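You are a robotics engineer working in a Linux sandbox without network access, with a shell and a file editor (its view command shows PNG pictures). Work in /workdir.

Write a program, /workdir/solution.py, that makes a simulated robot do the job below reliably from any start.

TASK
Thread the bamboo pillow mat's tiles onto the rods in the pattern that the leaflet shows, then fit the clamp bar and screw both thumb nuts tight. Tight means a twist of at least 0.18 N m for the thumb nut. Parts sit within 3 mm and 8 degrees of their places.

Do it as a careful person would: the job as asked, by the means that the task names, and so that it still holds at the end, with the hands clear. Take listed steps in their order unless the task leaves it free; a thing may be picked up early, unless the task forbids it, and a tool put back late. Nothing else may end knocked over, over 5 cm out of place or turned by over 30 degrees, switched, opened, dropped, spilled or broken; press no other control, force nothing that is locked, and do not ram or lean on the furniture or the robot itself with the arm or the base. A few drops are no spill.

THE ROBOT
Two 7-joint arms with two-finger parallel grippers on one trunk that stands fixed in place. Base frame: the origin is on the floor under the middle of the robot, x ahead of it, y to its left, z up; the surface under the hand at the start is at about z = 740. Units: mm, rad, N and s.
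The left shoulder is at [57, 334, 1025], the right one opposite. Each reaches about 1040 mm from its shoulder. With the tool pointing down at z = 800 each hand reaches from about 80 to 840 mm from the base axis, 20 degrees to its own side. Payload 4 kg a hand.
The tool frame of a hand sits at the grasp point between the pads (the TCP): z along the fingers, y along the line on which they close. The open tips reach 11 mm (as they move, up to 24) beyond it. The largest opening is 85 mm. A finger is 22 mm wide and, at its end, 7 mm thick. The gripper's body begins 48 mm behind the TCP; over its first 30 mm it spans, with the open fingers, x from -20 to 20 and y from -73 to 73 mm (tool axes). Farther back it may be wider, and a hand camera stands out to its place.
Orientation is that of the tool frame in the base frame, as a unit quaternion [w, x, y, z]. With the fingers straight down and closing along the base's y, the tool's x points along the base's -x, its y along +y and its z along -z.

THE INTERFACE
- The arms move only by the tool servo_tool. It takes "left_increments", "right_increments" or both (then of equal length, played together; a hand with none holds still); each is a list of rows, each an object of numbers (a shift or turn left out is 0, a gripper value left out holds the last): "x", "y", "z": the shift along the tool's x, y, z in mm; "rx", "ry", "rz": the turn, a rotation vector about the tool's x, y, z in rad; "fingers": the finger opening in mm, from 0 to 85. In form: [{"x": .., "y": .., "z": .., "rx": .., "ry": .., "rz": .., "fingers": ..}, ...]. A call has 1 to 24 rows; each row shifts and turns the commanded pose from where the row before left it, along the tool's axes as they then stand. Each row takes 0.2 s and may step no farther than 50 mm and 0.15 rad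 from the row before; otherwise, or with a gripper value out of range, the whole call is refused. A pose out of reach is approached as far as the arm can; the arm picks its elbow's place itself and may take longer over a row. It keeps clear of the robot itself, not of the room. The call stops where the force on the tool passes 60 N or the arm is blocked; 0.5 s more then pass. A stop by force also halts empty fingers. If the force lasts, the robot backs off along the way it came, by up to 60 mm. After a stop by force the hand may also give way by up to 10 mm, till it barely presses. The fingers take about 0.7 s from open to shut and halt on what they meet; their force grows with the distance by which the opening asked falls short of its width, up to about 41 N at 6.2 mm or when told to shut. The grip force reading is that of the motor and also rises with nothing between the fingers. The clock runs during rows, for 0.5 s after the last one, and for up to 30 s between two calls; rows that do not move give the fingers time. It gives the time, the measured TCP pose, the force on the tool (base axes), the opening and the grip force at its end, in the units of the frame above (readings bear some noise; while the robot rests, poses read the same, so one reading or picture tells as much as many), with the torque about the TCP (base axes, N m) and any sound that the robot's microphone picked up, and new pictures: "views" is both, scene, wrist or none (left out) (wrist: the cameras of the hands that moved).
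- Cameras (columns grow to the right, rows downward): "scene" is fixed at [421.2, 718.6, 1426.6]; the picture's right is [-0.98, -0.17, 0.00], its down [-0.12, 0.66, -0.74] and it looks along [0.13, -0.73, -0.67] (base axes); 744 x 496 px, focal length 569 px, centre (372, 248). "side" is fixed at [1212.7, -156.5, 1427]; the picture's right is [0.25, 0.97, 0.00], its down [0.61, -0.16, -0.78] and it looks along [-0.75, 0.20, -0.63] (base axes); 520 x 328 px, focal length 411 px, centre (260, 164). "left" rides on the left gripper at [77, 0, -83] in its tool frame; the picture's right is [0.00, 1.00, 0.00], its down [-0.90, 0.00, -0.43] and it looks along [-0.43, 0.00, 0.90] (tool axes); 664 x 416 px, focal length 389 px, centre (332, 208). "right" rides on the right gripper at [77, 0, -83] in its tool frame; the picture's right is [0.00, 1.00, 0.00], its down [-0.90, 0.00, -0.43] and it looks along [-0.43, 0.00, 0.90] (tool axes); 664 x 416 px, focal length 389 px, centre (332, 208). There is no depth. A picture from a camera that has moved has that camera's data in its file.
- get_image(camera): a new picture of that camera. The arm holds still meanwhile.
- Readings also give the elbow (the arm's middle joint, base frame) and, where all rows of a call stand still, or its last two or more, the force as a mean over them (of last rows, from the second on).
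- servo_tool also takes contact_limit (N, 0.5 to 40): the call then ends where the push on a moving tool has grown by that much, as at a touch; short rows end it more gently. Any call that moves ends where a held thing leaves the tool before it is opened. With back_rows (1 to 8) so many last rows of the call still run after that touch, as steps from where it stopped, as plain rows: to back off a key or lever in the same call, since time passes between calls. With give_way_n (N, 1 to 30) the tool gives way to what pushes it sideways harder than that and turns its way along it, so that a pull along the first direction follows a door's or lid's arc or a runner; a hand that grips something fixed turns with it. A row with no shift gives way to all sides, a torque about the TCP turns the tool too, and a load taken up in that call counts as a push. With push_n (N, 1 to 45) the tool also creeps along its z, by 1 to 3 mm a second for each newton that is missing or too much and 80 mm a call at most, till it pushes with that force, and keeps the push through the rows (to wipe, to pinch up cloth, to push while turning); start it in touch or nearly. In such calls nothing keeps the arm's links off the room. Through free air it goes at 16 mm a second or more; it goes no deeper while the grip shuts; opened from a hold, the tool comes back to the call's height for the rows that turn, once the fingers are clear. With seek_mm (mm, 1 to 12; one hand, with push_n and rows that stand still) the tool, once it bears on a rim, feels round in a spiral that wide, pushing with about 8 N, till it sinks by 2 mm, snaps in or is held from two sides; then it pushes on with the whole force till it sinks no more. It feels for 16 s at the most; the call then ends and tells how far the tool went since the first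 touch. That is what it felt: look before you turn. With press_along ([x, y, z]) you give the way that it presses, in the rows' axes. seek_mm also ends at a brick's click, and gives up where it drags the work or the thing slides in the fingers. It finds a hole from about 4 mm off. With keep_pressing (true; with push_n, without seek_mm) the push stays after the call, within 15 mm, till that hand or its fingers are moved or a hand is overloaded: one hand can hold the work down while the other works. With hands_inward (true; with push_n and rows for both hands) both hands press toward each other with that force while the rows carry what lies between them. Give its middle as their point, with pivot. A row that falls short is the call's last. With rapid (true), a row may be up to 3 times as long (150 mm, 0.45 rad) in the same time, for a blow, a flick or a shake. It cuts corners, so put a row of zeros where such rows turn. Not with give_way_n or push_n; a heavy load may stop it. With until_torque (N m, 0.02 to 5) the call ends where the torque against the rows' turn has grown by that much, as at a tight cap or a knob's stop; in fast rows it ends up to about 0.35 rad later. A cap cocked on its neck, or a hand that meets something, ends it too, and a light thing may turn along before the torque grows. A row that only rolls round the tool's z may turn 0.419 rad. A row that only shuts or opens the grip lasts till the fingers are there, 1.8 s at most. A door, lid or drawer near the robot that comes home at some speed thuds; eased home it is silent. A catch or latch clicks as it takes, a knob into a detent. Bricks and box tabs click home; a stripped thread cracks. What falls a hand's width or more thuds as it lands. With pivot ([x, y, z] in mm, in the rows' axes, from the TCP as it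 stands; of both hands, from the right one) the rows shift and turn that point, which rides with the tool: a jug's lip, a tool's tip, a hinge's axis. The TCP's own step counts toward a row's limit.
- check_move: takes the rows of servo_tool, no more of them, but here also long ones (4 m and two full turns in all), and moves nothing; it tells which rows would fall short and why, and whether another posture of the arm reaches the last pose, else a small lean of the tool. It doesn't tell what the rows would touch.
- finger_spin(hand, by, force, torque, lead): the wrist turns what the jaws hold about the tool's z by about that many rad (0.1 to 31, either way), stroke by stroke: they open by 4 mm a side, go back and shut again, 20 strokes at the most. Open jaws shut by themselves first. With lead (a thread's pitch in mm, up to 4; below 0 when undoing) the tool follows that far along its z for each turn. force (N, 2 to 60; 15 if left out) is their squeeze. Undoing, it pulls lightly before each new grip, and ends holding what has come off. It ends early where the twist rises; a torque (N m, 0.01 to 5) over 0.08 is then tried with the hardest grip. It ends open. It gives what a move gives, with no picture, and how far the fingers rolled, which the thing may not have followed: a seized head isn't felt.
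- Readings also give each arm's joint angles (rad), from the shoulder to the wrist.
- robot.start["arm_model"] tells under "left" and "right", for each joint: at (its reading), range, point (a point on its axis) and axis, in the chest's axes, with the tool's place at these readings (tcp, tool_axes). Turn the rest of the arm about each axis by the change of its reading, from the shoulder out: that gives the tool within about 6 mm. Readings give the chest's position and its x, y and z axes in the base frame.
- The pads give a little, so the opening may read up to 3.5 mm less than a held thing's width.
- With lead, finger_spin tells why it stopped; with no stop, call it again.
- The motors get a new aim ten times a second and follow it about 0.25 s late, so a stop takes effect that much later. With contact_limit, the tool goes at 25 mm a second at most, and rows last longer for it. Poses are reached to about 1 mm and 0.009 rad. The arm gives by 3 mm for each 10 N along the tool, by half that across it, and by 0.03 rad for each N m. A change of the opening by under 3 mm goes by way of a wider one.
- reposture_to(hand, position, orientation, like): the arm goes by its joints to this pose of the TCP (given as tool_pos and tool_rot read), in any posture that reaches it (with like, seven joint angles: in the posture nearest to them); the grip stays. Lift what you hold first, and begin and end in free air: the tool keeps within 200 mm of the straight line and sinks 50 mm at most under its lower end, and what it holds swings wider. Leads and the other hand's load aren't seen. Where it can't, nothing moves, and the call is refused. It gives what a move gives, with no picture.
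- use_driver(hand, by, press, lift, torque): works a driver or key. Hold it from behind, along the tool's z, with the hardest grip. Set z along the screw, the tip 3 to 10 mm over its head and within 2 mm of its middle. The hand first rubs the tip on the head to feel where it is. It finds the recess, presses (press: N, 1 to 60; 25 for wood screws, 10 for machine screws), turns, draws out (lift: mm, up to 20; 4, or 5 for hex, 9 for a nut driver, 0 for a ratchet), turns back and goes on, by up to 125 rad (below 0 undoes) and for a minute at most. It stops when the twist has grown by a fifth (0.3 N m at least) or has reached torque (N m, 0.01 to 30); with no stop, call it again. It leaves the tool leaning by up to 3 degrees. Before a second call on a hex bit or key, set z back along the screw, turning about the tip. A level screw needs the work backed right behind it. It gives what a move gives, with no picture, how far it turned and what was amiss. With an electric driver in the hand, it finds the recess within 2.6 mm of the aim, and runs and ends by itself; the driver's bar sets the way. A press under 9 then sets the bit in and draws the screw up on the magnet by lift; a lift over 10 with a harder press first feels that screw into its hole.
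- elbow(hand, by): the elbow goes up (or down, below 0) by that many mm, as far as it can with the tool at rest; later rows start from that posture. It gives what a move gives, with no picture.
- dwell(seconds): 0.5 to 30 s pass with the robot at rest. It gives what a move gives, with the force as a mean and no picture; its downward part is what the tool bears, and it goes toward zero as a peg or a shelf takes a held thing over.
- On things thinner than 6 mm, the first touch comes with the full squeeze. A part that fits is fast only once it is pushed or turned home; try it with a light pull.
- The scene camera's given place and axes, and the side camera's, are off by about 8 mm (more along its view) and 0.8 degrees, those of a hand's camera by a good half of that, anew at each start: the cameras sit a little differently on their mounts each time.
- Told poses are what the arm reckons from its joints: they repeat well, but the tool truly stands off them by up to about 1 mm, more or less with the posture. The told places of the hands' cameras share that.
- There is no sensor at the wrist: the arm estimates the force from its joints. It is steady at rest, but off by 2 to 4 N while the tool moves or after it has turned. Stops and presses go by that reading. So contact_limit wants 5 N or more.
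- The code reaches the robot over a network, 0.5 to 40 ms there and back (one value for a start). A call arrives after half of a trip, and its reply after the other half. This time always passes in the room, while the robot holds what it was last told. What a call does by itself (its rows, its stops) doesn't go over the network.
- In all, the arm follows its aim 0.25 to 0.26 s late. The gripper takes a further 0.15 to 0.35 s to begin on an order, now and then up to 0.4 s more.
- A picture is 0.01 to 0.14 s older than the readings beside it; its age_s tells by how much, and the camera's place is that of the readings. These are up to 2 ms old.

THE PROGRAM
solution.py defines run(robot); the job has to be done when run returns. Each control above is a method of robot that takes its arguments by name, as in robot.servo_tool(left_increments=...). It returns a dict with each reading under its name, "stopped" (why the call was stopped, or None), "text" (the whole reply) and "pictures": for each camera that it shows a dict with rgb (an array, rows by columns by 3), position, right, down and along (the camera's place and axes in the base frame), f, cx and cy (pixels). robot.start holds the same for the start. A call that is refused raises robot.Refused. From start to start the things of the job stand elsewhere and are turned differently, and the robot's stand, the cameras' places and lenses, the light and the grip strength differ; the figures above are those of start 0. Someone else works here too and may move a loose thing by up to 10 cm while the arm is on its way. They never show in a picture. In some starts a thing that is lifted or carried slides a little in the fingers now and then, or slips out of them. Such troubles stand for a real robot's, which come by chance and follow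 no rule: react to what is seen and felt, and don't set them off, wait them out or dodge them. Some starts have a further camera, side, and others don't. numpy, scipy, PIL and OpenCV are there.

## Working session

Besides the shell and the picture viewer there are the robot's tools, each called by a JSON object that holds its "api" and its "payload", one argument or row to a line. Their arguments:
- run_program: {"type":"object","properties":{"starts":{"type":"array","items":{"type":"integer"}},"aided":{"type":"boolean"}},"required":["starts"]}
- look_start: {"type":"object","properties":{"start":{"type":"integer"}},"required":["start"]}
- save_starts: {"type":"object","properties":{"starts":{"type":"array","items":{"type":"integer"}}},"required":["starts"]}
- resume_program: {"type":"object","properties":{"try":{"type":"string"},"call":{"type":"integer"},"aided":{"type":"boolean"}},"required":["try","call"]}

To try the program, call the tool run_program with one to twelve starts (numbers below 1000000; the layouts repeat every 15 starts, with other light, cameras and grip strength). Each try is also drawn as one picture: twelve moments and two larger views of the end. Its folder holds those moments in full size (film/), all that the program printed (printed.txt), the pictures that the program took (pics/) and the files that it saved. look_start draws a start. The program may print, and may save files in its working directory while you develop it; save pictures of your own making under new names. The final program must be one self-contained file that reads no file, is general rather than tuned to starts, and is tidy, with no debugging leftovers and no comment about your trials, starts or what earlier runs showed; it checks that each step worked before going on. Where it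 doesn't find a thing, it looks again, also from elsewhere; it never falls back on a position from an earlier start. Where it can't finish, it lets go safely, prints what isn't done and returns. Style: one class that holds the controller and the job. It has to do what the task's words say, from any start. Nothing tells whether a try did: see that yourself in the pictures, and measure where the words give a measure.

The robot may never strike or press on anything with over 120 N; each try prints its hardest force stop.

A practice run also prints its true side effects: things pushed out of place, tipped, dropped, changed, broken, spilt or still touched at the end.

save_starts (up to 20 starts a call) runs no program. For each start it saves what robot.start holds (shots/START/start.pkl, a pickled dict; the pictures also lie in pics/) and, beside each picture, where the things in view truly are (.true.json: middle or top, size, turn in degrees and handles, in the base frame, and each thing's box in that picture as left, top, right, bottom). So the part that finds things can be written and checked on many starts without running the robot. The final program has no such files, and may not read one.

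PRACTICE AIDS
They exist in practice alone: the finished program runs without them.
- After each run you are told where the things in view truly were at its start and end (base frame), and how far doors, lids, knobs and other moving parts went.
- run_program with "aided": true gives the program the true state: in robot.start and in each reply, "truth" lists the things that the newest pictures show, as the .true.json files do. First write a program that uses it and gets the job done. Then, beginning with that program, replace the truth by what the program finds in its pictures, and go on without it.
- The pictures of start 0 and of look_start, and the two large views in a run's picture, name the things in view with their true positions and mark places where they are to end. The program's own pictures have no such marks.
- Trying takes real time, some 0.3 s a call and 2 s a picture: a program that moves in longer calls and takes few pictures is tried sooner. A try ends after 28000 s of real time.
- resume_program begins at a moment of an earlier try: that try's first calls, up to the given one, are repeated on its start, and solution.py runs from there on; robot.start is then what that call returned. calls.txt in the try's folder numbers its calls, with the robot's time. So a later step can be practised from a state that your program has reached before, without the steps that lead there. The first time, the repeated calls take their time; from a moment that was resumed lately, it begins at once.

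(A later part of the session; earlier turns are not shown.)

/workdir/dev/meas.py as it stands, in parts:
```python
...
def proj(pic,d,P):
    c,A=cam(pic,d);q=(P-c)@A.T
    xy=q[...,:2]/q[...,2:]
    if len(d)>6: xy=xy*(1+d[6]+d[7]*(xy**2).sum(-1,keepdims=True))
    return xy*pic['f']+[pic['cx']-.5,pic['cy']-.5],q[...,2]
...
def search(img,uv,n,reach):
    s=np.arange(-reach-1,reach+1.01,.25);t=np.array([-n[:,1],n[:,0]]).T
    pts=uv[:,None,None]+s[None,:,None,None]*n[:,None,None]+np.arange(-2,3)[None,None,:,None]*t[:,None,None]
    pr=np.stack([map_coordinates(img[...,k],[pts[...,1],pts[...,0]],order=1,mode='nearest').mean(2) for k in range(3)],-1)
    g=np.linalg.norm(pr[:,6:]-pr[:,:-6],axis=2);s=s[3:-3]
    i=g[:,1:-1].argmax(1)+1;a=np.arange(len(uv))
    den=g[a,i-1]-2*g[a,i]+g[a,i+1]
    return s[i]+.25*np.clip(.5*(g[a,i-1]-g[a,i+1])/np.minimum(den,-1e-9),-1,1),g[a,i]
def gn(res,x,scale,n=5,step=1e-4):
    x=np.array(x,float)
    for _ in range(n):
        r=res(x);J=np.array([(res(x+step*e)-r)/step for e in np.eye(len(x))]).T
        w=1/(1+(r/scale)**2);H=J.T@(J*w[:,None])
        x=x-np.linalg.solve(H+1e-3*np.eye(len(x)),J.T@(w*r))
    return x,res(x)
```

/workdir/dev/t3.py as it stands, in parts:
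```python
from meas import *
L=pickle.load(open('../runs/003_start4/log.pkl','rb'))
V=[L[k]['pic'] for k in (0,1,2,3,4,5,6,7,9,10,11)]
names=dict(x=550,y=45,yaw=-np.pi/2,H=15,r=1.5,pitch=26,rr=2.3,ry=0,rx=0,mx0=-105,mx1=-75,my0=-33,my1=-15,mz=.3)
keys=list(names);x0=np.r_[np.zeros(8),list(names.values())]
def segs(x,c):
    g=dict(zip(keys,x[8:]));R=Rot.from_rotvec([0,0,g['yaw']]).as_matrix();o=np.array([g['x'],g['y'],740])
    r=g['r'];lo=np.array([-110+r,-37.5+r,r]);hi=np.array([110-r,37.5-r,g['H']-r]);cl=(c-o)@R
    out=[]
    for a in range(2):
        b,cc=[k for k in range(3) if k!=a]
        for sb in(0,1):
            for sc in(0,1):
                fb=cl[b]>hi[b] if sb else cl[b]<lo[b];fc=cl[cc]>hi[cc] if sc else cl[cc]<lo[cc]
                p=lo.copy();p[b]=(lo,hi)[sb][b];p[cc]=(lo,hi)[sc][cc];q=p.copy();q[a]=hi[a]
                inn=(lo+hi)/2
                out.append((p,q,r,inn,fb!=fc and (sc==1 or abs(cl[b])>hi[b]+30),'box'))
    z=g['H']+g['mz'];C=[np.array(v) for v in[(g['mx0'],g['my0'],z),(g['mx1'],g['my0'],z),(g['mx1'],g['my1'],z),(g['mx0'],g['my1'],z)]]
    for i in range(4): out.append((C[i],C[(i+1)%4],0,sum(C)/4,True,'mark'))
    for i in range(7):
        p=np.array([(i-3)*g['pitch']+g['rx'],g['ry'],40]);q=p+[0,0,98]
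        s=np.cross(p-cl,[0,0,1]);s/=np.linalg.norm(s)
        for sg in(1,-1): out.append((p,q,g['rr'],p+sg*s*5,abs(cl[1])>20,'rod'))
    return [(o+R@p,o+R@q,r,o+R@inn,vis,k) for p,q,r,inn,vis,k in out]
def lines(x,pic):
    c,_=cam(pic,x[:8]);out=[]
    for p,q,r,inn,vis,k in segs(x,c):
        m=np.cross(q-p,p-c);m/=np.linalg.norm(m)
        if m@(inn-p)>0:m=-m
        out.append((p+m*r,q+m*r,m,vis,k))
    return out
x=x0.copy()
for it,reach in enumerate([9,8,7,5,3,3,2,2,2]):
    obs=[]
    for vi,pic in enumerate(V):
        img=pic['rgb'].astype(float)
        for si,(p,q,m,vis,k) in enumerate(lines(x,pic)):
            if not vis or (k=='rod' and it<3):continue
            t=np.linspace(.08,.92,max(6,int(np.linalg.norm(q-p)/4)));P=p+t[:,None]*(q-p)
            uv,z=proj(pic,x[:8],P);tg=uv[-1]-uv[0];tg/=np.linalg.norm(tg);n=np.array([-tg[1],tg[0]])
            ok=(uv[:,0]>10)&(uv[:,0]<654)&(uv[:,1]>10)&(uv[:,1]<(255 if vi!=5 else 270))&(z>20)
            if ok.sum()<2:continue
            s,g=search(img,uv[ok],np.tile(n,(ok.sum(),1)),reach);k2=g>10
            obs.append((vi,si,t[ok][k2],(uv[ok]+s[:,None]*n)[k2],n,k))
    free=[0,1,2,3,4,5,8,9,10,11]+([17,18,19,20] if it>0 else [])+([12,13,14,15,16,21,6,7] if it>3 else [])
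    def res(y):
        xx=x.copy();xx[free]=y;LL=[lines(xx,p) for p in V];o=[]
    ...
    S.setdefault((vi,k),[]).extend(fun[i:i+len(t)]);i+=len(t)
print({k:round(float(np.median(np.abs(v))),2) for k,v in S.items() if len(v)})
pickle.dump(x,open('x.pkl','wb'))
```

View /workdir/v/a.png

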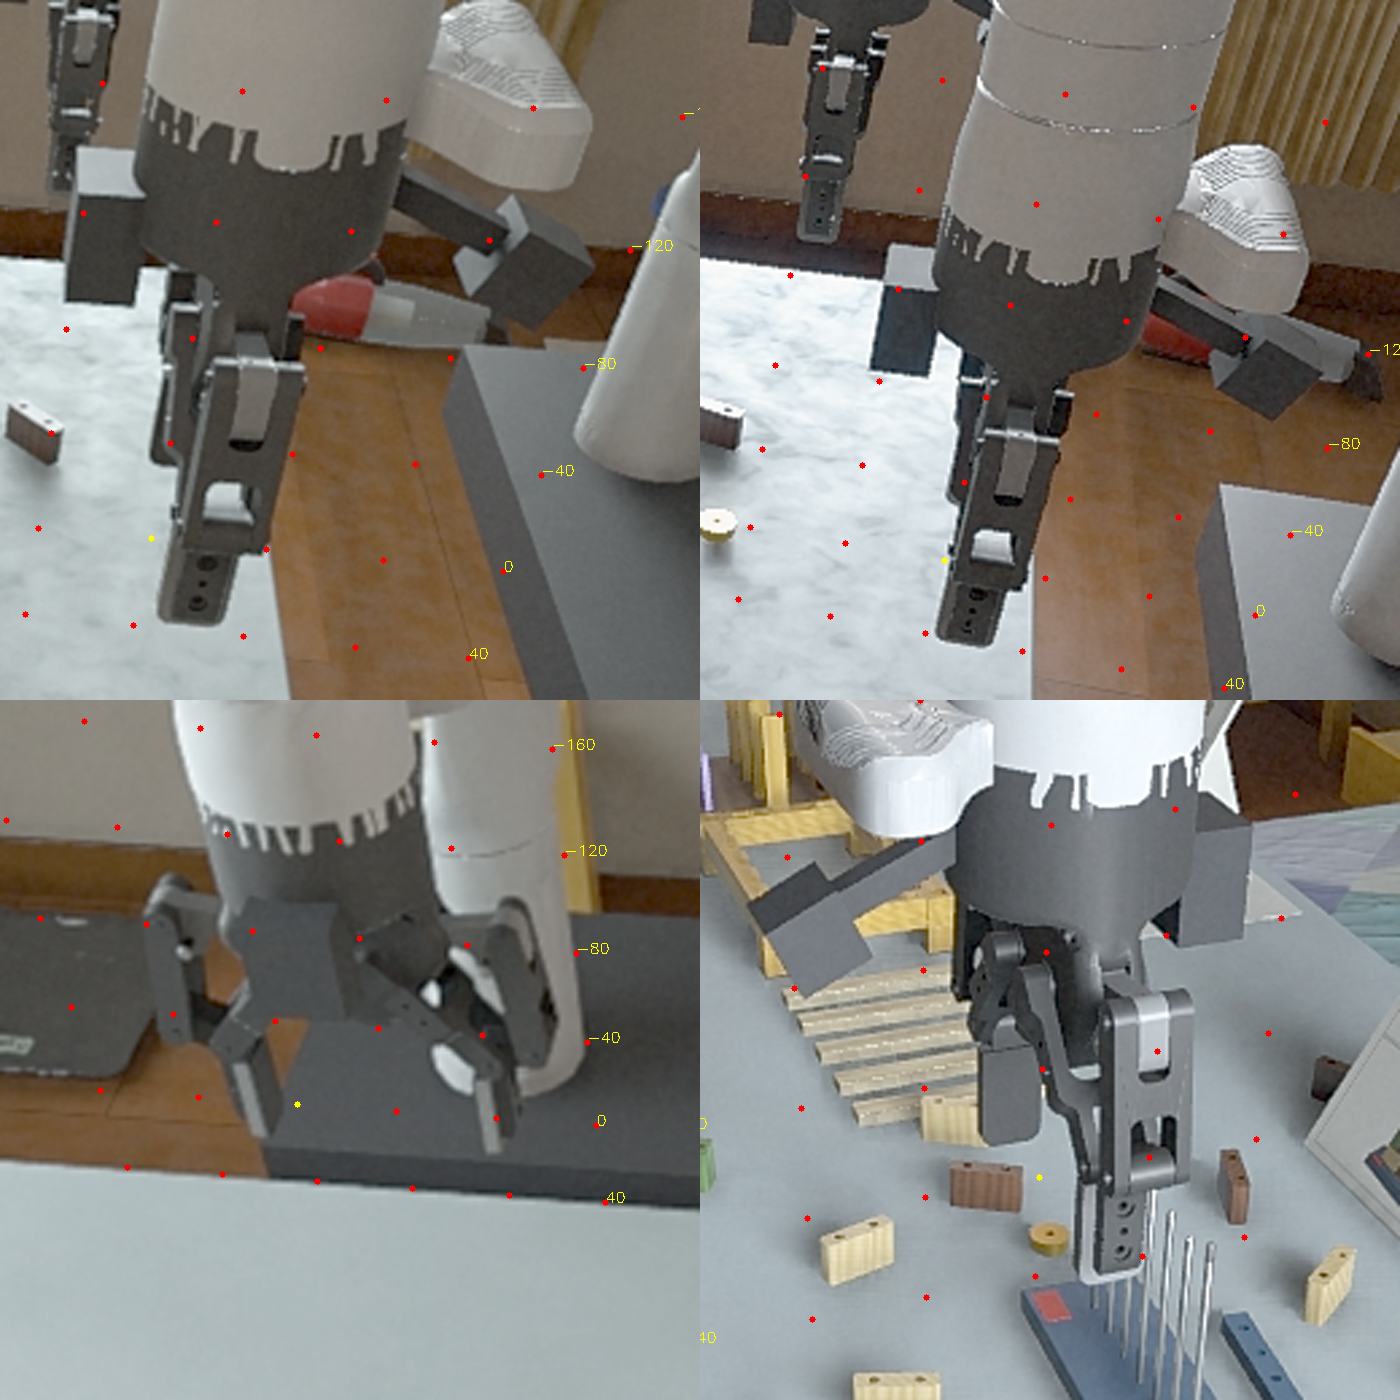

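```bash
cd /workdir
cat > dev/base.py <<'E'
import pickle
import numpy as np
from scipy.spatial.transform import Rotation as Rot

def quat(q):
    return Rot.from_quat([q[1], q[2], q[3], q[0]]).as_matrix()

def down(yaw, tilt=0.0):
    c, s = np.cos(yaw), np.sin(yaw)
    R = np.array([[c, s, 0], [s, -c, 0], [0, 0, -1.0]])
    return R @ Rot.from_rotvec([0, tilt, 0]).as_matrix()

class Base:
    def __init__(self, robot):
        self.r = robot
        self.s = robot.start
        self.log = []
        self.cmd = {h: self.pose(h) for h in ('left', 'right')}
    def pose(self, h):
        return np.array(self.s[h + '_tool_pos'], float), quat(self.s[h + '_tool_rot'])
    def rows(self, p0, R0, p1, R1, step=45, turn=0.14):
        rv = Rot.from_matrix(R0.T @ R1).as_rotvec()
        n = int(max(1, np.ceil(np.linalg.norm(p1 - p0) / step), np.ceil(np.linalg.norm(rv) / turn)))
        out = []
        for i in range(n):
            Ri = R0 @ Rot.from_rotvec(rv * i / n).as_matrix()
            d = Ri.T @ (p1 - p0) / n
            out.append(dict(x=d[0], y=d[1], z=d[2], rx=rv[0] / n, ry=rv[1] / n, rz=rv[2] / n))
        return [{k: float(v) for k, v in r.items()} for r in out]
    def servo(self, h, rows, **kw):
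        for i in range(0, len(rows), 24):
            self.s = self.r.servo_tool(**{h + '_increments': rows[i:i + 24]}, **kw)
            if self.s['stopped']:
                print('stopped', self.s['stopped'])
                break
        return self.s
    def show(self, h, tag=''):
        q, Q = self.pose(h); p, R = self.cmd[h]; s = self.s
        print(tag, h[0], s['t'], p.round(1), 'err', (q - p).round(1), (1000 * Rot.from_matrix(Q @ R.T).as_rotvec()).round().astype(int), 'w', s[h + '_width'], s[h + '_grip_force'], 'F', s[h + '_contact_force'], {k: v for k, v in s.items() if k not in ('t', 'text', 'pictures', 'stopped', 'truth') and not k.startswith(('left', 'right', 'chest'))} or '')
    def move(self, h, p, R, fingers=None, step=45, rest=1, quiet=False, **kw):
        p = np.array(p, float)
        rows = self.rows(*self.cmd[h], p, R, step)
        if fingers is not None:
            rows[0]['fingers'] = fingers
        self.servo(h, rows + [{}] * rest, **kw)
        self.cmd[h] = p, R
        if not quiet: self.show(h)
        if self.s['stopped']:
            self.cmd[h] = self.pose(h)
    def grip(self, h, w):
        self.servo(h, [dict(fingers=w)]); self.show(h, 'grip')
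    def snap(self, h, tag='', cam=None):
        s = self.r.get_image(camera=cam or h)
        pic = s['pictures'][cam or h]
        self.log.append(dict(tag=tag, hand=h, pic=pic, cmd=self.cmd[h], read={k: v for k, v in self.s.items() if k != 'pictures'}))
        return s
    def save(self, name='log.pkl'):
        pickle.dump(self.log, open(name, 'wb'))
E
cat dev/base.py > solution.py; cat >> solution.py <<'E'

def run(robot):
    b = Base(robot)
    D = lambda a, t=0: down(np.radians(a), np.radians(t))
    b.move('right', [450, -400, 1050], D(180), quiet=True)
    h = 'left'
    b.move(h, [550, 60, 960], D(180), fingers=0, quiet=True)
    for i in range(10):
        b.move(h, [550 + 3 * (i % 2), 60 - 3 * i, 960], D(180), quiet=True); b.snap(h, 'noise')
    for p, a, t in [([550, 45, 1030], 180, 0), ([520, 45, 950], 180, -15), ([600, 45, 960], 180, 15), ([550, 45, 960], 225, 0), ([550, 60, 1000], 270, 0), ([550, 60, 960], 270, 0), ([550, 0, 960], 270, 0), ([550, 110, 960], 270, 0), ([550, 45, 960], 315, 0), ([550, 45, 960], 360, 0), ([550, 45, 960], 405, 0), ([550, 45, 980], 445, 0), ([550, 45, 980], 330, 0), ([550, 45, 980], 233, 0)]:
        b.move(h, p, D(a, t), quiet=True); b.snap(h, 'cal')
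        print(a, t, b.s['left_joint angles'])
    for (x, y, a), yt in [((529, 269, 233), 58), ((669, 251, 252), 110), ((472, 299, 172), -33)]:
        b.move(h, [x, y, 960], D(a), fingers=28, quiet=True)
        b.move(h, [x, y, 830], D(a), quiet=True); b.snap(h, 'hover')
        b.move(h, [x, y, 779], D(a)); b.snap(h, 'open')
        b.grip(h, 0); b.snap(h, 'shut')
        b.move(h, [x, y, 950], D(a)); b.snap(h, 'lifted')
        b.move(h, [550.2, yt + .5, 948], D(270)); b.snap(h, 'over')
        b.move(h, [550.2, yt + .5, 915], D(270), step=3, contact_limit=6); b.snap(h, 'in')
        if not b.s['stopped']:
            b.move(h, [550.2, yt + .5, 845], D(270), step=5, contact_limit=6); b.snap(h, 'low'); b.snap(h, 'low', 'scene')
            b.move(h, b.cmd[h][0] + [0, 0, 3], D(270))
            b.grip(h, 24); b.snap(h, 'rel')
            b.move(h, [550.2, yt + .5, 960], D(270)); b.snap(h, 'up')
        else:
            b.move(h, [550.2, yt + .5, 960], D(270))
            b.move(h, [x, y, 960], D(a)); b.move(h, [x, y, 779], D(a)); b.grip(h, 28); b.move(h, [x, y, 960], D(a))
    b.move(h, [550, 200, 960], D(180), fingers=0)
    b.move(h, [550, 175, 960], D(180)); b.move(h, [550, 175, 770], D(180))
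    for i in range(8):
        b.move(h, [550, 166 - 2 * i, 770], D(180), step=1, rest=2, contact_limit=20)
        if b.s['stopped']: break
    b.move(h, [550, 175, 770], D(180)); b.move(h, [550, 175, 960], D(180))
    b.save()
E
```

```text
(no output)
```

{"api": "run_program", "payload": {
  "starts": [4]
}}

```text
start 4: the program ran to its end; ended at 112 s after 116 calls; force stops 2, the hardest at 72 N; side effects: none; picture: runs/005_start4/film.png
truly, at the start (base frame, mm): threading block middle [550.0, 45.0, 820.0], turned -90.0 degrees; bamboo tile middle [464.0, 37.0, 755.0], turned 45.0 degrees; bamboo tile middle [662.0, -268.0, 755.0], turned -121.0 degrees; bamboo tile middle [674.0, 316.0, 755.0], turned -19.0 degrees; half tile middle [343.0, -183.0, 755.0], turned -105.0 degrees; bamboo tile middle [529.0, 269.0, 755.0], turned 53.0 degrees; bamboo tile middle [469.0, 375.0, 755.0], turned -74.0 degrees; bamboo tile middle [540.0, -262.0, 755.0], turned 146.0 degrees; half tile middle [472.0, 299.0, 755.0], turned -8.0 degrees; bamboo tile middle [669.0, 251.0, 755.0], turned 72.0 degrees; bamboo tile middle [593.0, -168.0, 755.0], turned -145.0 degrees; bamboo tile middle [415.0, -103.0, 755.0], turned 70.0 degrees; half tile middle [485.0, -159.0, 755.0], turned -155.0 degrees; bamboo tile middle [631.0, 198.0, 755.0], turned -178.0 degrees; bamboo tile middle [433.0, -22.0, 755.0], turned 141.0 degrees; bamboo tile middle [833.0, 288.0, 755.0], turned 15.0 degrees
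truly, at the end (base frame, mm): threading block middle [550.0, 45.0, 820.0], turned -90.0 degrees; bamboo tile middle [464.0, 37.0, 755.0], turned 45.0 degrees; bamboo tile middle [662.0, -268.0, 755.0], turned -121.0 degrees; bamboo tile middle [674.0, 316.0, 755.0], turned -19.0 degrees; half tile middle [343.0, -183.0, 755.0], turned -105.0 degrees; bamboo tile middle [550.0, 57.0, 771.0], turned 90.0 degrees; bamboo tile middle [469.0, 375.0, 755.0], turned -74.0 degrees; bamboo tile middle [540.0, -262.0, 755.0], turned 146.0 degrees; half tile middle [470.0, 298.0, 755.0], turned -8.0 degrees; bamboo tile middle [551.0, 110.0, 771.0], turned 90.0 degrees; bamboo tile middle [593.0, -168.0, 755.0], turned -145.0 degrees; bamboo tile middle [415.0, -103.0, 755.0], turned 70.0 degrees; half tile middle [485.0, -159.0, 755.0], turned -155.0 degrees; bamboo tile middle [631.0, 198.0, 755.0], turned -178.0 degrees; bamboo tile middle [433.0, -22.0, 755.0], turned 141.0 degrees; bamboo tile middle [833.0, 288.0, 755.0], turned 15.0 degrees
as much as was asked; the commanded pose now lies on the row's line, as far along as the tool got
 l 94.3 [550.2 -32.5 915. ] err [ 0.4  0.5 23.4] [-1 -4 -3] w 12.9 32.9 F [0.8, -0.3, -0.8] {'stopped in row 6 (left hand)': "the force on the tool changed by as much as was asked; the commanded pose now lies on the row's line, as far along as the tool got"}
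 l 95.3 [550.2 -32.5 960. ] err [-1.1 -0.6  0.4] [ 3  8 -3] w 12.9 32.5 F [0.2, 0.1, -0.9] 
 l 98.6 [472. 299. 960.] err [-1.  -0.8  0.8] [4 6 2] w 12.9 32.7 F [-2.4, -0.1, 0.7] 
 l 100.3 [472. 299. 779.] err [-2.  -0.7  0.6] [4 6 2] w 12.9 32.8 F [-4.0, 1.0, -0.4] 
grip l 101.4 [472. 299. 779.] err [-2.  -0.8  0.6] [2 6 2] w 28.1 0.1 F [-3.8, 0.6, 0.0] 
 l 103.2 [472. 299. 960.] err [-1.4 -0.7  0.9] [4 4 2] w 28.1 0.1 F [-2.8, 0.7, 0.4] 
 l 104.6 [550. 200. 960.] err [-0.7 -0.8 -0.4] [4 4 2] w 0.0 26.8 F [-3.4, 0.7, 0.0] 
 l 105.6 [550. 175. 960.] err [-0.6 -1.1 -0.1] [4 4 0] w 0.0 27.3 F [-1.8, 0.5, 0.3] 
stopped stopped in row 5 (left hand): the force on the tool passed its limit at 60 N (the readings are from after the stop); the commanded pose is now the measured one
 l 106.9 [550. 175. 770.] err [-0.4  3.4 82.2] [ 4 12  2] w 9.5 0.1 F [-4.3, 5.3, -0.4] {'stops so far': '1, the hardest at 60 N', 'stopped in row 5 (left hand)': 'the force on the tool passed its limit at 60 N (the readings are from after the stop); the commanded pose is now the measured one'}
stopped stopped in row 11 (left hand): the force on the tool changed by as much as was asked; the commanded pose now lies on the row's line, as far along as the tool got
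 l 109.7 [550. 166. 770.] err [ 0.1  8.6 82.2] [-12   6  -2] w 0.0 0.1 F [-0.4, 4.1, 1.4] {'stops so far': '1, the hardest at 60 N', 'stopped in row 11 (left hand)': "the force on the tool changed by as much as was asked; the commanded pose now lies on the row's line, as far along as the tool got"}
stopped stopped in row 3 (left hand): the force on the tool passed its limit at 72 N (the readings are from after the stop); the commanded pose is now the measured one
 l 110.7 [550. 175. 770.] err [ 4.8 -1.6 80.9] [-72 -48 -12] w 1.5 0.1 F [0.0, 5.5, 3.4] {'stops so far': '2, the hardest at 72 N', 'stopped in row 3 (left hand)': 'the force on the tool passed its limit at 72 N (the readings are from after the stop); the commanded pose is now the measured one'}
 l 112.0 [550. 175. 960.] err [ 1.4 -2.5 -1.9] [30 14  2] w 1.5 0.1 F [0.0, 2.1, 0.3] {'stops so far': '2, the hardest at 72 N'}
```

```bash
cd /workdir; head -36 runs/005*/printed.txt
```

```text
180 0 [0.166, 0.787, -0.895, 0.969, 0.583, 1.604, 2.272]
180 -15 [0.11, 0.66, -0.897, 1.546, 0.801, 1.094, 1.932]
180 15 [0.3, 1.143, -0.866, 0.386, 0.618, 1.944, 2.499]
225 0 [0.199, 0.773, -0.693, 1.148, 0.471, 1.37, 1.517]
270 0 [0.253, 0.688, -0.518, 1.1, 0.325, 1.424, 0.852]
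270 0 [0.246, 0.712, -0.51, 1.187, 0.337, 1.318, 0.836]
270 0 [0.377, 0.792, -0.49, 1.028, 0.349, 1.396, 0.77]
270 0 [0.143, 0.661, -0.51, 1.281, 0.319, 1.278, 0.915]
315 0 [0.37, 0.703, -0.307, 1.148, 0.202, 1.319, 0.124]
360 0 [0.449, 0.686, -0.148, 1.155, 0.093, 1.307, -0.588]
405 0 [0.546, 0.679, 0.044, 1.159, -0.028, 1.307, -1.292]
445 0 [0.632, 0.661, 0.211, 1.131, -0.131, 1.358, -1.918]
330 0 [0.407, 0.682, -0.239, 1.108, 0.155, 1.368, -0.103]
233 0 [0.223, 0.747, -0.649, 1.107, 0.429, 1.41, 1.41]
 l 44.5 [529. 269. 779.] err [0.2 0.  0.5] [-4 -2  4] w 28.1 0.0 F [1.5, 0.5, -0.7] 
grip l 45.9 [529. 269. 779.] err [0.2 0.  0.5] [-4 -2  4] w 12.9 32.9 F [1.0, 0.6, -0.7] 
 l 47.5 [529. 269. 950.] err [-0.1  0.3  0.7] [-4 -2  4] w 12.9 32.5 F [0.8, -0.1, 0.5] 
 l 50.0 [550.2  58.5 948. ] err [0.1 0.6 1.2] [-4  1  3] w 12.9 32.4 F [1.4, 1.1, -0.8] 
 l 53.7 [550.2  58.5 915. ] err [0.2 0.4 0.6] [-4  4  3] w 12.9 32.7 F [0.2, -1.2, 0.7] 
 l 57.2 [550.2  58.5 845. ] err [ 0.  -0.3  0.8] [ 0 -3  1] w 12.9 32.7 F [-0.8, -0.5, -1.0] 
 l 58.2 [550.2  58.5 848. ] err [-0.2 -0.1  1. ] [ 0 -3  1] w 12.9 33.1 F [-0.8, -0.1, -2.2] 
grip l 59.3 [550.2  58.5 848. ] err [-0.2 -0.1  1. ] [ 0 -3  1] w 23.9 0.1 F [-0.3, 0.1, -2.0] 
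 l 60.7 [550.2  58.5 960. ] err [ 0.1 -0.1  1.3] [ 0 -3  1] w 23.9 0.1 F [-0.6, -0.1, -0.2] 
 l 65.3 [669. 251. 779.] err [-0.4  0.1  0.6] [-4 -1  3] w 28.1 0.0 F [-0.7, 0.6, -1.9] 
grip l 66.4 [669. 251. 779.] err [-0.3  0.1  0.9] [-4 -1  3] w 13.3 32.7 F [-0.9, 0.3, -2.0] 
 l 68.1 [669. 251. 950.] err [-0.4  0.   1.7] [-4 -1  3] w 13.3 32.6 F [-1.3, 1.0, 0.3] 
 l 69.9 [550.2 110.5 948. ] err [-0.2  0.1  1.4] [-1  1  0] w 12.9 32.5 F [-0.5, 0.3, -0.5] 
 l 72.8 [550.2 110.5 915. ] err [0.1 0.5 0.8] [0 3 0] w 12.9 33.2 F [0.4, 0.0, 0.6] 
stopped stopped in row 15 (left hand): the force on the tool changed by as much as was asked; the commanded pose now lies on the row's line, as far along as the tool got
 l 76.4 [550.2 110.5 845. ] err [0.1 0.4 7. ] [0 0 0] w 12.9 33.3 F [0.5, 0.1, 0.1] {'stopped in row 15 (left hand)': "the force on the tool changed by as much as was asked; the commanded pose now lies on the row's line, as far along as the tool got"}
 l 77.4 [550.3 110.9 855. ] err [-0.4  0.   0.3] [0 3 0] w 12.9 33.4 F [1.0, -0.7, -1.7] 
grip l 79.0 [550.3 110.9 855. ] err [-0.4  0.   0.3] [0 3 0] w 23.9 0.0 F [1.1, -0.4, -1.0] 
 l 80.4 [550.2 110.5 960. ] err [ 0.  -0.1  0. ] [-3  0  0] w 23.9 0.0 F [0.2, -0.3, -2.2] 
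 l 86.3 [472. 299. 779.] err [-0.1 -0.5 -0.2] [-2  0 -3] w 28.1 0.0 F [-3.7, -0.2, 0.4] 
grip l 87.7 [472. 299. 779.] err [-0.1 -0.4 -0.1] [-2  0 -3] w 13.3 32.7 F [-3.3, -0.2, 0.3] 
 l 89.2 [472. 299. 950.] err [ 0.1 -0.3  0.1] [-2  2 -3] w 13.3 33.0 F [-3.3, 0.6, 0.0] 
```

```bash
cd /workdir; python3 -c "
import pickle,numpy as np
from PIL import Image
L=pickle.load(open('runs/005_start4/log.pkl','rb'))
print([(i,l['tag']) for i,l in enumerate(L)][24:])
W=Image.new('RGB',(300*5,416*2))
for i,k in enumerate([26,28,29,30,33,36,38,45,46,48]):
    a=(L[k]['pic']['rgb'][:,182:482]/255)**.75*255
    W.paste(Image.fromarray(a.astype('uint8')),(i%5*300,i//5*416))
W.save('v/a.png')
"
```

```text
[(24, 'hover'), (25, 'open'), (26, 'shut'), (27, 'lifted'), (28, 'over'), (29, 'in'), (30, 'low'), (31, 'low'), (32, 'rel'), (33, 'up'), (34, 'hover'), (35, 'open'), (36, 'shut'), (37, 'lifted'), (38, 'over'), (39, 'in'), (40, 'low'), (41, 'low'), (42, 'rel'), (43, 'up'), (44, 'hover'), (45, 'open'), (46, 'shut'), (47, 'lifted'), (48, 'over'), (49, 'in')]
```

View /workdir/v/a.png

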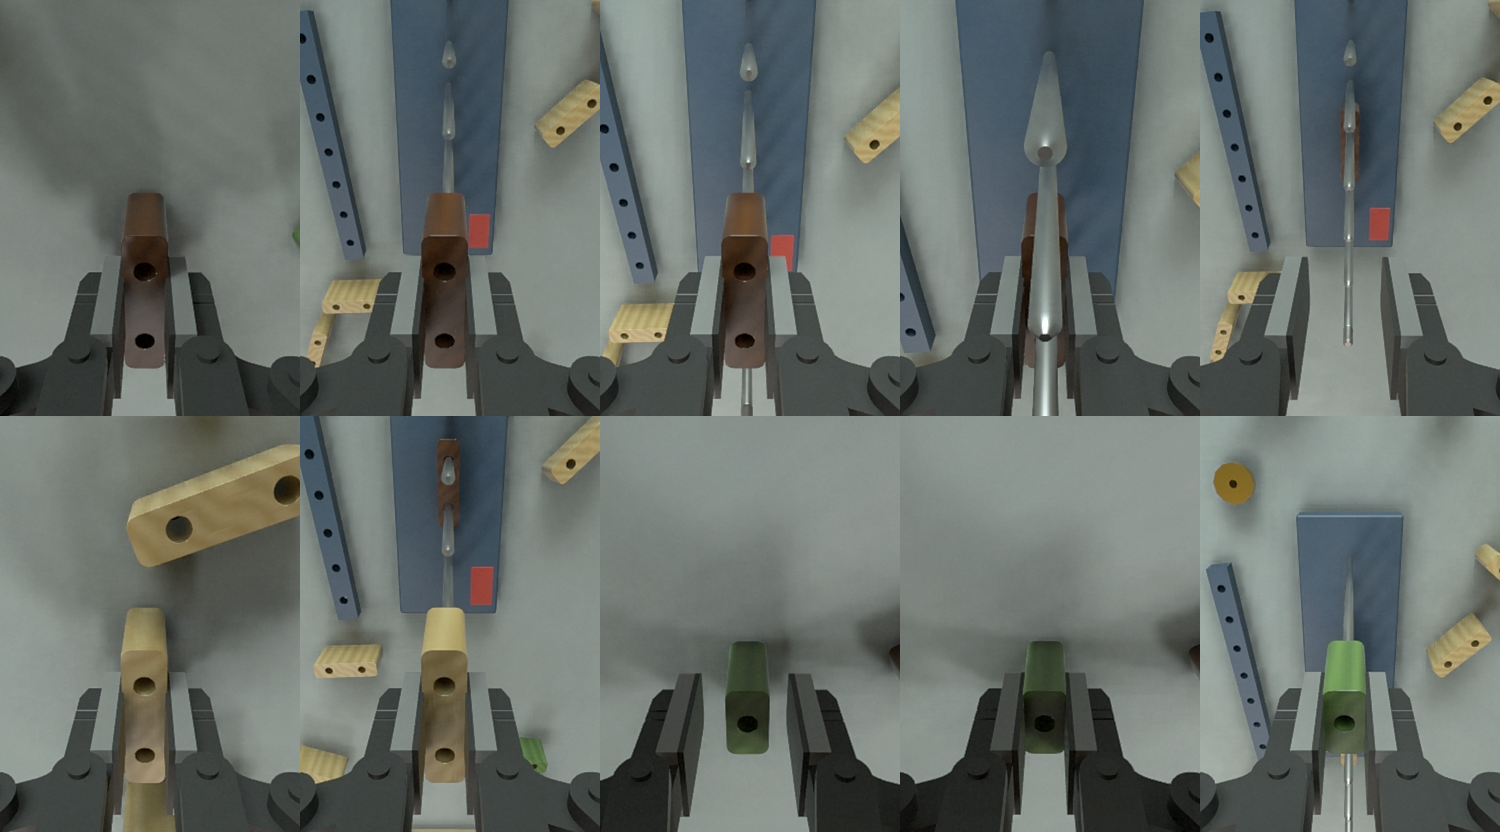

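```bash
cd /workdir/dev; python3 - <<'E'
s=open('t3.py').read()
s=s.replace("""L=pickle.load(open('../runs/003_start4/log.pkl','rb'))
V=[L[k]['pic'] for k in (0,1,2,3,4,5,6,7,9,10,11)]""","""import sys
L=pickle.load(open('../runs/005_start4/log.pkl','rb'))[:24]
V=[dict(l['pic']) for l in L]
from base import quat
if sys.argv[1]=='cmd':
  for l,v in zip(L,V):
    p,R=l['cmd'];v['position']=p+R@[77,0,-82];v['right']=R[:,1];a=.4445;v['along']=R@[-np.sin(a),0,np.cos(a)];v['down']=np.cross(v['along'],v['right'])
""").replace("(255 if vi!=5 else 270)","255").replace('H=15,','H=16,').replace("mx0=-105,mx1=-75,my0=-33,my1=-15","mx0=-102,mx1=-72,my0=-33,my1=-17").replace("[9,8,7,5,3,3,2,2,2]","[6,5,4,3,3,3,2,2,2]").replace("(3,7,8)","(3,8)")
s=s.replace("print({k:round(float(np.median(np.abs(v))),2) for k,v in S.items() if len(v)})","print(*[(k[0],round(float(np.median(np.abs(v))),2)) for k,v in S.items() if len(v) and k[1]=='box'])")
s+='''
for vi,pic in enumerate(V):
    def r2(y):
        xx=x.copy();xx[8:10]+=y[:2];xx[10]+=y[2]/100;LL=lines(xx,pic);o=[]
        for v2,si,t,uv,n,k in obs:
            if v2==vi and k!='rod':
                p,q=LL[si][:2];o.append((proj(pic,xx[:8],p+t[:,None]*(q-p))[0]-uv)@n)
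        return np.concatenate(o)
    y,f=gn(r2,np.zeros(3),.4)
    l=L[vi];e=np.array(l['read']['left_tool_pos'])-l['cmd'][0]
    print(vi,y.round(2),np.median(abs(f)).round(2),'told-cmd',e.round(1),(Rot.from_matrix(quat(l['read']['left_tool_rot'])@l['cmd'][1].T).as_rotvec()*1000).round())
'''
open('t5.py','w').write(s)
E
python3 t5.py told | head -13; python3 t5.py cmd
```

```text
3 0.351 [ 1.676  0.408 -0.87   0.003  0.001 -0.006  0.     0.   ] {'x': 548.65, 'y': 46.46, 'yaw': -1.57, 'H': 14.84, 'r': 1.5, 'pitch': 26.0, 'rr': 2.3, 'ry': 0.0, 'rx': 0.0, 'mx0': -102.32, 'mx1': -71.67, 'my0': -33.21, 'my1': -16.86, 'mz': 0.3}
8 0.287 [ 1.077 -0.788  1.221 -0.002  0.004 -0.005 -0.012 -0.003] {'x': 548.55, 'y': 47.22, 'yaw': -1.57, 'H': 14.65, 'r': 0.49, 'pitch': 26.12, 'rr': 2.28, 'ry': 0.08, 'rx': 0.86, 'mx0': -101.97, 'mx1': -71.2, 'my0': -33.32, 'my1': -16.9, 'mz': 1.07}
(0, 0.15) (1, 0.2) (2, 0.33) (3, 0.14) (4, 0.23) (5, 0.14) (6, 0.22) (7, 0.27) (8, 0.2) (9, 0.34) (10, 0.14) (11, 0.19) (12, 0.22) (13, 0.14) (14, 0.23) (15, 0.2) (16, 0.19) (17, 0.2) (18, 0.12) (19, 0.15) (20, 0.32) (21, 0.58) (22, 0.13) (23, 0.21)
0 [0.03 0.02 0.  ] 0.14 told-cmd [ 0.  -0.1  0.1] [-4.  2.  4.]
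1 [-0.14 -0.06 -0.02] 0.11 told-cmd [0.4 0.1 0.3] [-4.  2.  4.]
2 [ 0.   -0.39 -0.14] 0.11 told-cmd [ 0.4 -0.2 -0.2] [-4.  2.  4.]
3 [ 0.   -0.05 -0.04] 0.1 told-cmd [ 0.7 -0.2  0.1] [-4.  2.  4.]
4 [ 0.04 -0.17 -0.06] 0.14 told-cmd [ 0.  -0.1 -0.2] [-4.  2.  4.]
5 [-0.04 -0.06  0.05] 0.11 told-cmd [ 0.2 -0.3  0.1] [-4.  2.  4.]
6 [0.21 0.05 0.03] 0.17 told-cmd [-0.2  0.   0.2] [-4.  2.  4.]
7 [ 0.14  0.29 -0.07] 0.1 told-cmd [0.7 0.  0.3] [-4.  2.  4.]
8 [ 0.12  0.07 -0.15] 0.17 told-cmd [0.3 0.2 0. ] [-4.  2.  4.]
9 [-0.23 -0.04 -0.  ] 0.13 told-cmd [0.2 0.2 0.2] [-4.  2.  4.]
3 0.491 [ 3.102  1.136 -1.793  0.003 -0.006 -0.007  0.     0.   ] {'x': 549.3, 'y': 46.57, 'yaw': -1.57, 'H': 15.49, 'r': 1.5, 'pitch': 26.0, 'rr': 2.3, 'ry': 0.0, 'rx': 0.0, 'mx0': -102.23, 'mx1': -71.52, 'my0': -33.22, 'my1': -16.85, 'mz': 0.3}
8 0.438 [ 2.482 -0.356 -1.252 -0.003 -0.004 -0.006 -0.008  0.01 ] {'x': 549.4, 'y': 46.88, 'yaw': -1.57, 'H': 16.7, 'r': 1.8, 'pitch': 26.16, 'rr': 2.27, 'ry': -0.28, 'rx': 0.57, 'mx0': -101.95, 'mx1': -71.2, 'my0': -33.34, 'my1': -17.01, 'mz': 0.29}
(0, 0.2) (1, 0.27) (2, 0.24) (3, 0.38) (4, 0.24) (5, 0.2) (6, 0.23) (7, 0.38) (8, 0.38) (9, 0.27) (10, 0.25) (11, 0.37) (12, 0.29) (13, 0.5) (14, 0.59) (15, 1.2) (16, 0.82) (17, 0.49) (18, 0.71) (19, 0.31) (20, 1.38) (21, 1.79) (22, 0.2) (23, 0.32)
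0 [ 0.14 -0.1  -0.  ] 0.17 told-cmd [ 0.  -0.1  0.1] [-4.  2.  4.]
1 [-0.15 -0.19 -0.06] 0.12 told-cmd [0.4 0.1 0.3] [-4.  2.  4.]
2 [-0.14  0.09 -0.18] 0.17 told-cmd [ 0.4 -0.2 -0.2] [-4.  2.  4.]
3 [-0.25  0.1  -0.11] 0.13 told-cmd [ 0.7 -0.2  0.1] [-4.  2.  4.]
4 [ 0.25  0.01 -0.1 ] 0.19 told-cmd [ 0.  -0.1 -0.2] [-4.  2.  4.]
5 [0.17 0.12 0.01] 0.13 told-cmd [ 0.2 -0.3  0.1] [-4.  2.  4.]
6 [ 0.07 -0.21 -0.04] 0.17 told-cmd [-0.2  0.   0.2] [-4.  2.  4.]
7 [-0.26  0.12 -0.15] 0.13 told-cmd [0.7 0.  0.3] [-4.  2.  4.]
8 [-0.11 -0.28 -0.14] 0.18 told-cmd [0.3 0.2 0. ] [-4.  2.  4.]
9 [ 0.15 -0.34 -0.03] 0.15 told-cmd [0.2 0.2 0.2] [-4.  2.  4.]
10 [-0.07  0.45 -0.05] 0.14 told-cmd [ 0.2 -0.3  0.7] [-4.  2.  4.]
11 [ 0.06 -0.53  0.49] 0.19 told-cmd [ 0.  -0.3  0.4] [ 0.  1. -2.]
12 [-0.02  0.22 -0.14] 0.27 told-cmd [-0.4  0.3  0.1] [-3. -1.  4.]
13 [ 0.59 -0.13 -0.29] 0.13 told-cmd [-0.5  0.3  0.3] [-3.  1.  5.]
14 [-0.41  0.57 -0.23] 0.18 told-cmd [0.1 0.2 0.6] [-1. -4.  3.]
15 [-0.89  0.06 -0.1 ] 0.17 told-cmd [0.6 0.5 0.7] [-1. -4.  3.]
16 [ 0.53 -1.54  0.06] 0.25 told-cmd [ 0.1 -0.2  0.6] [ 3. -0.  1.]
17 [ 0.25 -1.15  0.03] 0.16 told-cmd [-0.1  0.6  0.1] [0. 0. 1.]
18 [0.44 0.71 0.25] 0.11 told-cmd [0.5 0.5 0.2] [1. 2. 1.]
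19 [0.05 1.27 0.39] 0.14 told-cmd [0.2 0.  0.2] [-4.  2.  2.]
20 [-1.27  0.69  0.18] 0.1 told-cmd [0.5 0.1 0. ] [2. 1. 0.]
21 [-1.54 -0.27 -0.05] 0.36 told-cmd [0.  0.5 0.3] [ 1. -4. -2.]
22 [ 0.05 -0.19  0.3 ] 0.07 told-cmd [ 0.5  0.8 -0.2] [ 2.  1. -0.]
23 [-0.35  0.16 -0.16] 0.13 told-cmd [0.4 0.1 0.1] [-1. -3.  4.]
```

```bash
cd /workdir
cd dev; cat > t6.py <<'E'
from meas import *
L3=pickle.load(open('../runs/003_start4/log.pkl','rb'));L5=pickle.load(open('../runs/005_start4/log.pkl','rb'))
V=[L3[k]['pic'] for k in (0,1,2,3,4,5)]+[L5[k]['pic'] for k in (0,10,11,12,13,18,19,20)]
src=open('t3.py').read()
names=dict(x=549,y=46.5,yaw=-np.pi/2,H=16,r=1.5,pitch=26,rr=2.3,ry=0,rx=0,mx0=-102,mx1=-72,my0=-33,my1=-17,mz=.3)
keys=list(names);x=np.r_[[1.7,.5,-.5,.001,0,-.004,0,0],list(names.values())]
exec(src[src.index('def segs'):src.index('x=x0.copy()')])
D=np.tile(x[:6],(len(V),1))
for it,reach in enumerate([6,4,3,3,2,2,2]):
    obs=[[] for v in V]
    for vi,pic in enumerate(V):
        img=pic['rgb'].astype(float);xx=np.r_[D[vi],x[6:]]
        for si,(p,q,m,vis,k) in enumerate(lines(xx,pic)):
            if not vis or (k=='rod' and it<2):continue
            t=np.linspace(.08,.92,max(6,int(np.linalg.norm(q-p)/4)));P=p+t[:,None]*(q-p)
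            uv,z=proj(pic,xx[:8],P);tg=uv[-1]-uv[0];tg/=np.linalg.norm(tg);n=np.array([-tg[1],tg[0]])
            ok=(uv[:,0]>10)&(uv[:,0]<654)&(uv[:,1]>10)&(uv[:,1]<255)&(z>20)
            if ok.sum()<2:continue
            s,g=search(img,uv[ok],np.tile(n,(ok.sum(),1)),reach);k2=g>10
            obs[vi].append((si,t[ok][k2],(uv[ok]+s[:,None]*n)[k2],n,k))
    def rv(vi,d,x):
        xx=np.r_[d,x[6:]];LL=lines(xx,V[vi])
        return np.concatenate([(proj(V[vi],xx[:8],LL[si][0]+t[:,None]*(LL[si][1]-LL[si][0]))[0]-uv)@n for si,t,uv,n,k in obs[vi]])
    free=[6,11,12,13,14,15,16,17,18,19,20,21] if it>2 else []
    for _ in range(3):
        nf=len(free);N=nf+6*len(V);H=np.eye(N)*1e-3;g=np.zeros(N);allr=[]
        for vi in range(len(V)):
            r=rv(vi,D[vi],x);J=[]
            for f in free:
                y=x.copy();y[f]+=1e-4;J.append((rv(vi,D[vi],y)-r)/1e-4)
            for e in np.eye(6):J.append((rv(vi,D[vi]+1e-5*e,x)-r)/1e-5)
            J=np.array(J).T;w=1/(1+(r/max(.3,reach/6))**2);ix=np.r_[np.arange(nf),nf+6*vi+np.arange(6)].astype(int)
            H[np.ix_(ix,ix)]+=J.T@(J*w[:,None]);g[ix]+=J.T@(w*r);allr.append(np.median(abs(r)))
        d=np.linalg.solve(H,g);x[free]-=d[:nf];D-=d[nf:].reshape(-1,6)
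print(np.round(allr,2),x[6],{k:round(float(v),2) for k,v in zip(keys,x[8:])})
print(np.c_[D[:,:3],D[:,3:]*1000].round(1))
pickle.dump((V,D,x),open('x6.pkl','wb'))
E
python3 t6.py
```

```text
[0.27 0.18 0.15 0.16 0.13 0.18 0.22 0.21 0.17 0.19 0.26 0.19 0.17 0.19] -0.0001574129321710718 {'x': 549.0, 'y': 46.5, 'yaw': -1.57, 'H': 16.79, 'r': 1.85, 'pitch': 26.15, 'rr': 2.32, 'ry': 0.01, 'rx': 0.6, 'mx0': -102.06, 'mx1': -71.36, 'my0': -33.35, 'my1': -16.92, 'mz': 0.12}
[[ 1.6  2.4 -3.5  3.6 -0.  -5.7]
 [ 1.1  0.6 -2.7 -0.4  1.8 -4.8]
 [ 1.4  0.5 -2.7 -1.5  1.2 -4.6]
 [ 1.2 -0.1 -2.8 -1.7  2.1 -4.5]
 [ 1.1  0.8 -2.1 -1.9  3.1 -4.3]
 [ 1.   0.6 -1.6 -2.9  8.  -1.9]
 [ 1.   0.5 -3.  -0.5  1.2 -4.3]
 [ 1.4  1.  -3.5  0.7  0.4 -4.7]
 [ 0.6  1.2 -2.8  0.8  2.6 -4.1]
 [ 1.7  1.7 -2.3  4.4 -0.7 -4.3]
 [ 1.4  1.6 -3.1  3.7  0.7 -4. ]
 [ 0.9  1.1 -3.6  4.2  3.5 -3.6]
 [ 1.4  0.6 -3.4  1.5  4.5 -2.8]
 [ 1.1  1.2 -3.   2.2  6.6 -1.9]]
```

```bash
cd /workdir/dev; python3 - <<'E'
s=open('t6.py').read()
s=s.replace("mz=.3)","mz=.3,L0=110,L1=110,W=37.5,rb=1.5)")
s=s.replace("exec(src[src.index('def segs'):src.index('x=x0.copy()')])","exec(src[src.index('def segs'):src.index('x=x0.copy()')].replace('-110+r,-37.5+r,r','-g[\"L0\"]+r,-g[\"W\"]+r,g[\"rb\"]').replace('110-r,37.5-r','g[\"L1\"]-r,g[\"W\"]-r'))")
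s=s.replace("free=[6,11,12,13,14,15,16,17,18,19,20,21]","free=[11,12,14,17,18,19,20,22,23,24,25]")
s+='''
for vi in (0,1,2,3,4,5,9,12):
    r=rv(vi,D[vi],x);i=0;o=[];xx=np.r_[D[vi],x[6:]];LL=lines(xx,V[vi])
    for si,t,uv,n,k in obs[vi]:
        p,q,m=LL[si][:3];sg=np.sign((proj(V[vi],xx[:8],p+m)[0]-proj(V[vi],xx[:8],p)[0])@n)
        if len(t):o.append(f'{k[0]}{si}:{sg*np.median(r[i:i+len(t)]):.1f}/{np.median(abs(r[i:i+len(t)]-np.median(r[i:i+len(t)]))):.1f}')
        i+=len(t)
    print(vi,*o)
'''
open('t7.py','w').write(s)
E
python3 t7.py
```

```text
[0.26 0.17 0.14 0.16 0.14 0.21 0.2  0.21 0.17 0.14 0.23 0.19 0.16 0.18] 0.0 {'x': 549.0, 'y': 46.5, 'yaw': -1.57, 'H': 14.83, 'r': 2.15, 'pitch': 26.0, 'rr': 2.31, 'ry': 0.0, 'rx': 0.0, 'mx0': -102.12, 'mx1': -71.59, 'my0': -33.21, 'my1': -16.88, 'mz': 0.3, 'L0': 110.15, 'L1': 108.9, 'W': 37.44, 'rb': 0.36}
[[ 2.1  1.3  0.1  4.1  0.2 -5.5]
 [ 1.7 -0.3  0.5  0.3  2.  -4.7]
 [ 1.5 -0.3  0.3 -0.7  2.1 -4.3]
 [ 1.1 -0.4  0.4 -0.2  3.4 -4.5]
 [ 1.2 -1.   0.3 -1.   3.7 -3.7]
 [ 1.4 -1.1 -0.  -0.9  8.  -1.6]
 [ 1.5 -0.4  0.3 -0.1  1.6 -4.2]
 [ 2.1 -0.  -0.1  1.4  0.4 -4.7]
 [ 1.2 -0.2  0.2  1.5  2.7 -4. ]
 [ 1.9  0.1  0.7  1.2  0.6 -3.9]
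 [ 1.9  0.9  0.3  3.7  0.5 -4.3]
 [ 0.4  0.4 -0.1  4.3  3.7 -3.4]
 [ 0.8 -0.3 -0.2  2.4  4.3 -2.8]
 [ 0.8 -0.2  0.1  2.6  5.9 -1.9]]
0 b0:0.3/0.2 b3:0.0/0.1 b5:-0.0/0.1 b7:-0.1/0.1 m8:-0.2/0.0 m9:-0.2/0.0 m10:0.2/0.0 m11:-0.1/0.0 r12:-0.1/0.2 r13:0.9/0.7 r14:0.4/0.2 r15:0.9/0.9 r16:0.3/0.2 r17:0.8/0.3 r18:0.4/0.0 r19:1.1/0.4 r20:1.0/0.2 r21:0.2/0.1 r22:1.7/0.3 r23:0.4/0.3 r24:0.3/0.3 r25:0.1/0.4
1 b0:-0.0/0.2 b3:-0.1/0.1 b5:0.0/0.0 b7:-0.0/0.0 m8:0.0/0.1 m9:-0.1/0.1 m10:-0.0/0.1 m11:0.1/0.0 r12:0.1/0.1 r13:0.2/0.3 r14:-0.1/0.3 r15:0.0/0.3 r16:-0.1/0.3 r17:-0.1/0.2 r18:-0.2/0.2 r19:-0.2/0.1 r20:-0.1/0.0 r21:-0.0/0.2 r22:0.1/0.1 r23:0.0/0.1 r24:0.3/0.2 r25:0.2/0.2
2 b0:-0.0/0.1 b3:-0.0/0.1 b5:0.1/0.1 b7:0.0/0.0 m8:0.1/0.1 m9:0.1/0.1 m10:0.1/0.1 m11:-0.0/0.0 r12:0.3/0.3 r13:0.1/0.1 r14:-0.1/0.1 r15:-0.0/0.1 r16:0.0/0.1 r17:0.1/0.3 r18:-0.0/0.1 r19:-0.1/0.1 r20:-0.1/0.2 r21:0.0/0.1 r22:0.2/0.3 r23:0.0/0.1 r24:0.2/0.2 r25:0.3/0.1
3 b0:0.1/0.1 b3:0.1/0.1 b5:-0.0/0.1 b7:-0.1/0.0 m8:-0.1/0.0 m9:0.0/0.1 m10:-0.0/0.0 m11:-0.1/0.1 r12:0.1/0.2 r13:-0.0/0.4 r14:-0.1/0.3 r15:0.1/0.5 r16:-0.2/0.2 r17:0.6/0.5 r18:-0.0/0.2 r19:0.6/0.3 r20:0.1/0.2 r21:0.2/0.4 r22:0.5/0.3 r23:0.1/0.5 r24:0.2/0.1 r25:0.1/0.1
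4 b3:0.0/0.1 b5:0.1/0.0 b7:-0.1/0.1 m9:0.3/0.1 m10:-0.0/0.1 m11:0.0/0.0 r12:0.0/0.1 r13:0.1/0.3 r14:-0.2/0.1 r15:-0.1/0.2 r16:-0.2/0.2 r17:-0.1/0.2 r18:-0.0/0.1 r19:-0.1/0.2 r20:-0.0/0.1 r21:-0.0/0.1 r22:-0.1/0.1 r23:-0.1/0.2 r24:0.1/0.0 r25:0.4/0.1
5 b0:-0.1/0.1 b3:-0.1/0.3 b5:-0.1/0.1 b7:-0.2/0.0 m8:0.1/0.0 m9:-0.0/0.1 m10:-0.1/0.1 m11:0.1/0.0 r12:0.3/0.1 r13:0.9/0.1 r14:-0.1/0.2 r15:1.1/1.2 r16:0.1/0.1 r17:2.1/0.1 r18:-0.1/0.2 r19:1.8/0.2 r20:-0.0/0.1 r21:-0.3/0.3 r22:-0.2/0.1 r23:-0.4/0.3 r24:-0.2/0.1 r25:2.0/0.0
9 b1:-0.1/0.1 b3:-0.1/0.1 b5:0.1/0.1 b7:0.2/0.1 m8:-0.0/0.0 m9:-0.1/0.1 m10:-0.2/0.0 m11:0.0/0.1
12 b1:-0.0/0.0 b2:0.0/0.1 b5:-0.1/0.0 b7:0.1/0.0 m8:0.1/0.0 m9:0.1/0.7 m10:-0.1/0.0 m11:-0.1/0.4 r12:-0.0/0.1 r13:-0.1/0.1 r14:-0.2/0.1 r15:-0.2/0.4 r16:-0.1/0.2 r17:0.2/0.4 r18:-0.0/0.2 r19:0.6/0.7 r20:0.0/0.2 r21:-0.1/0.2 r22:0.0/0.1 r23:0.0/0.2 r24:0.1/0.3 r25:0.1/0.1
```

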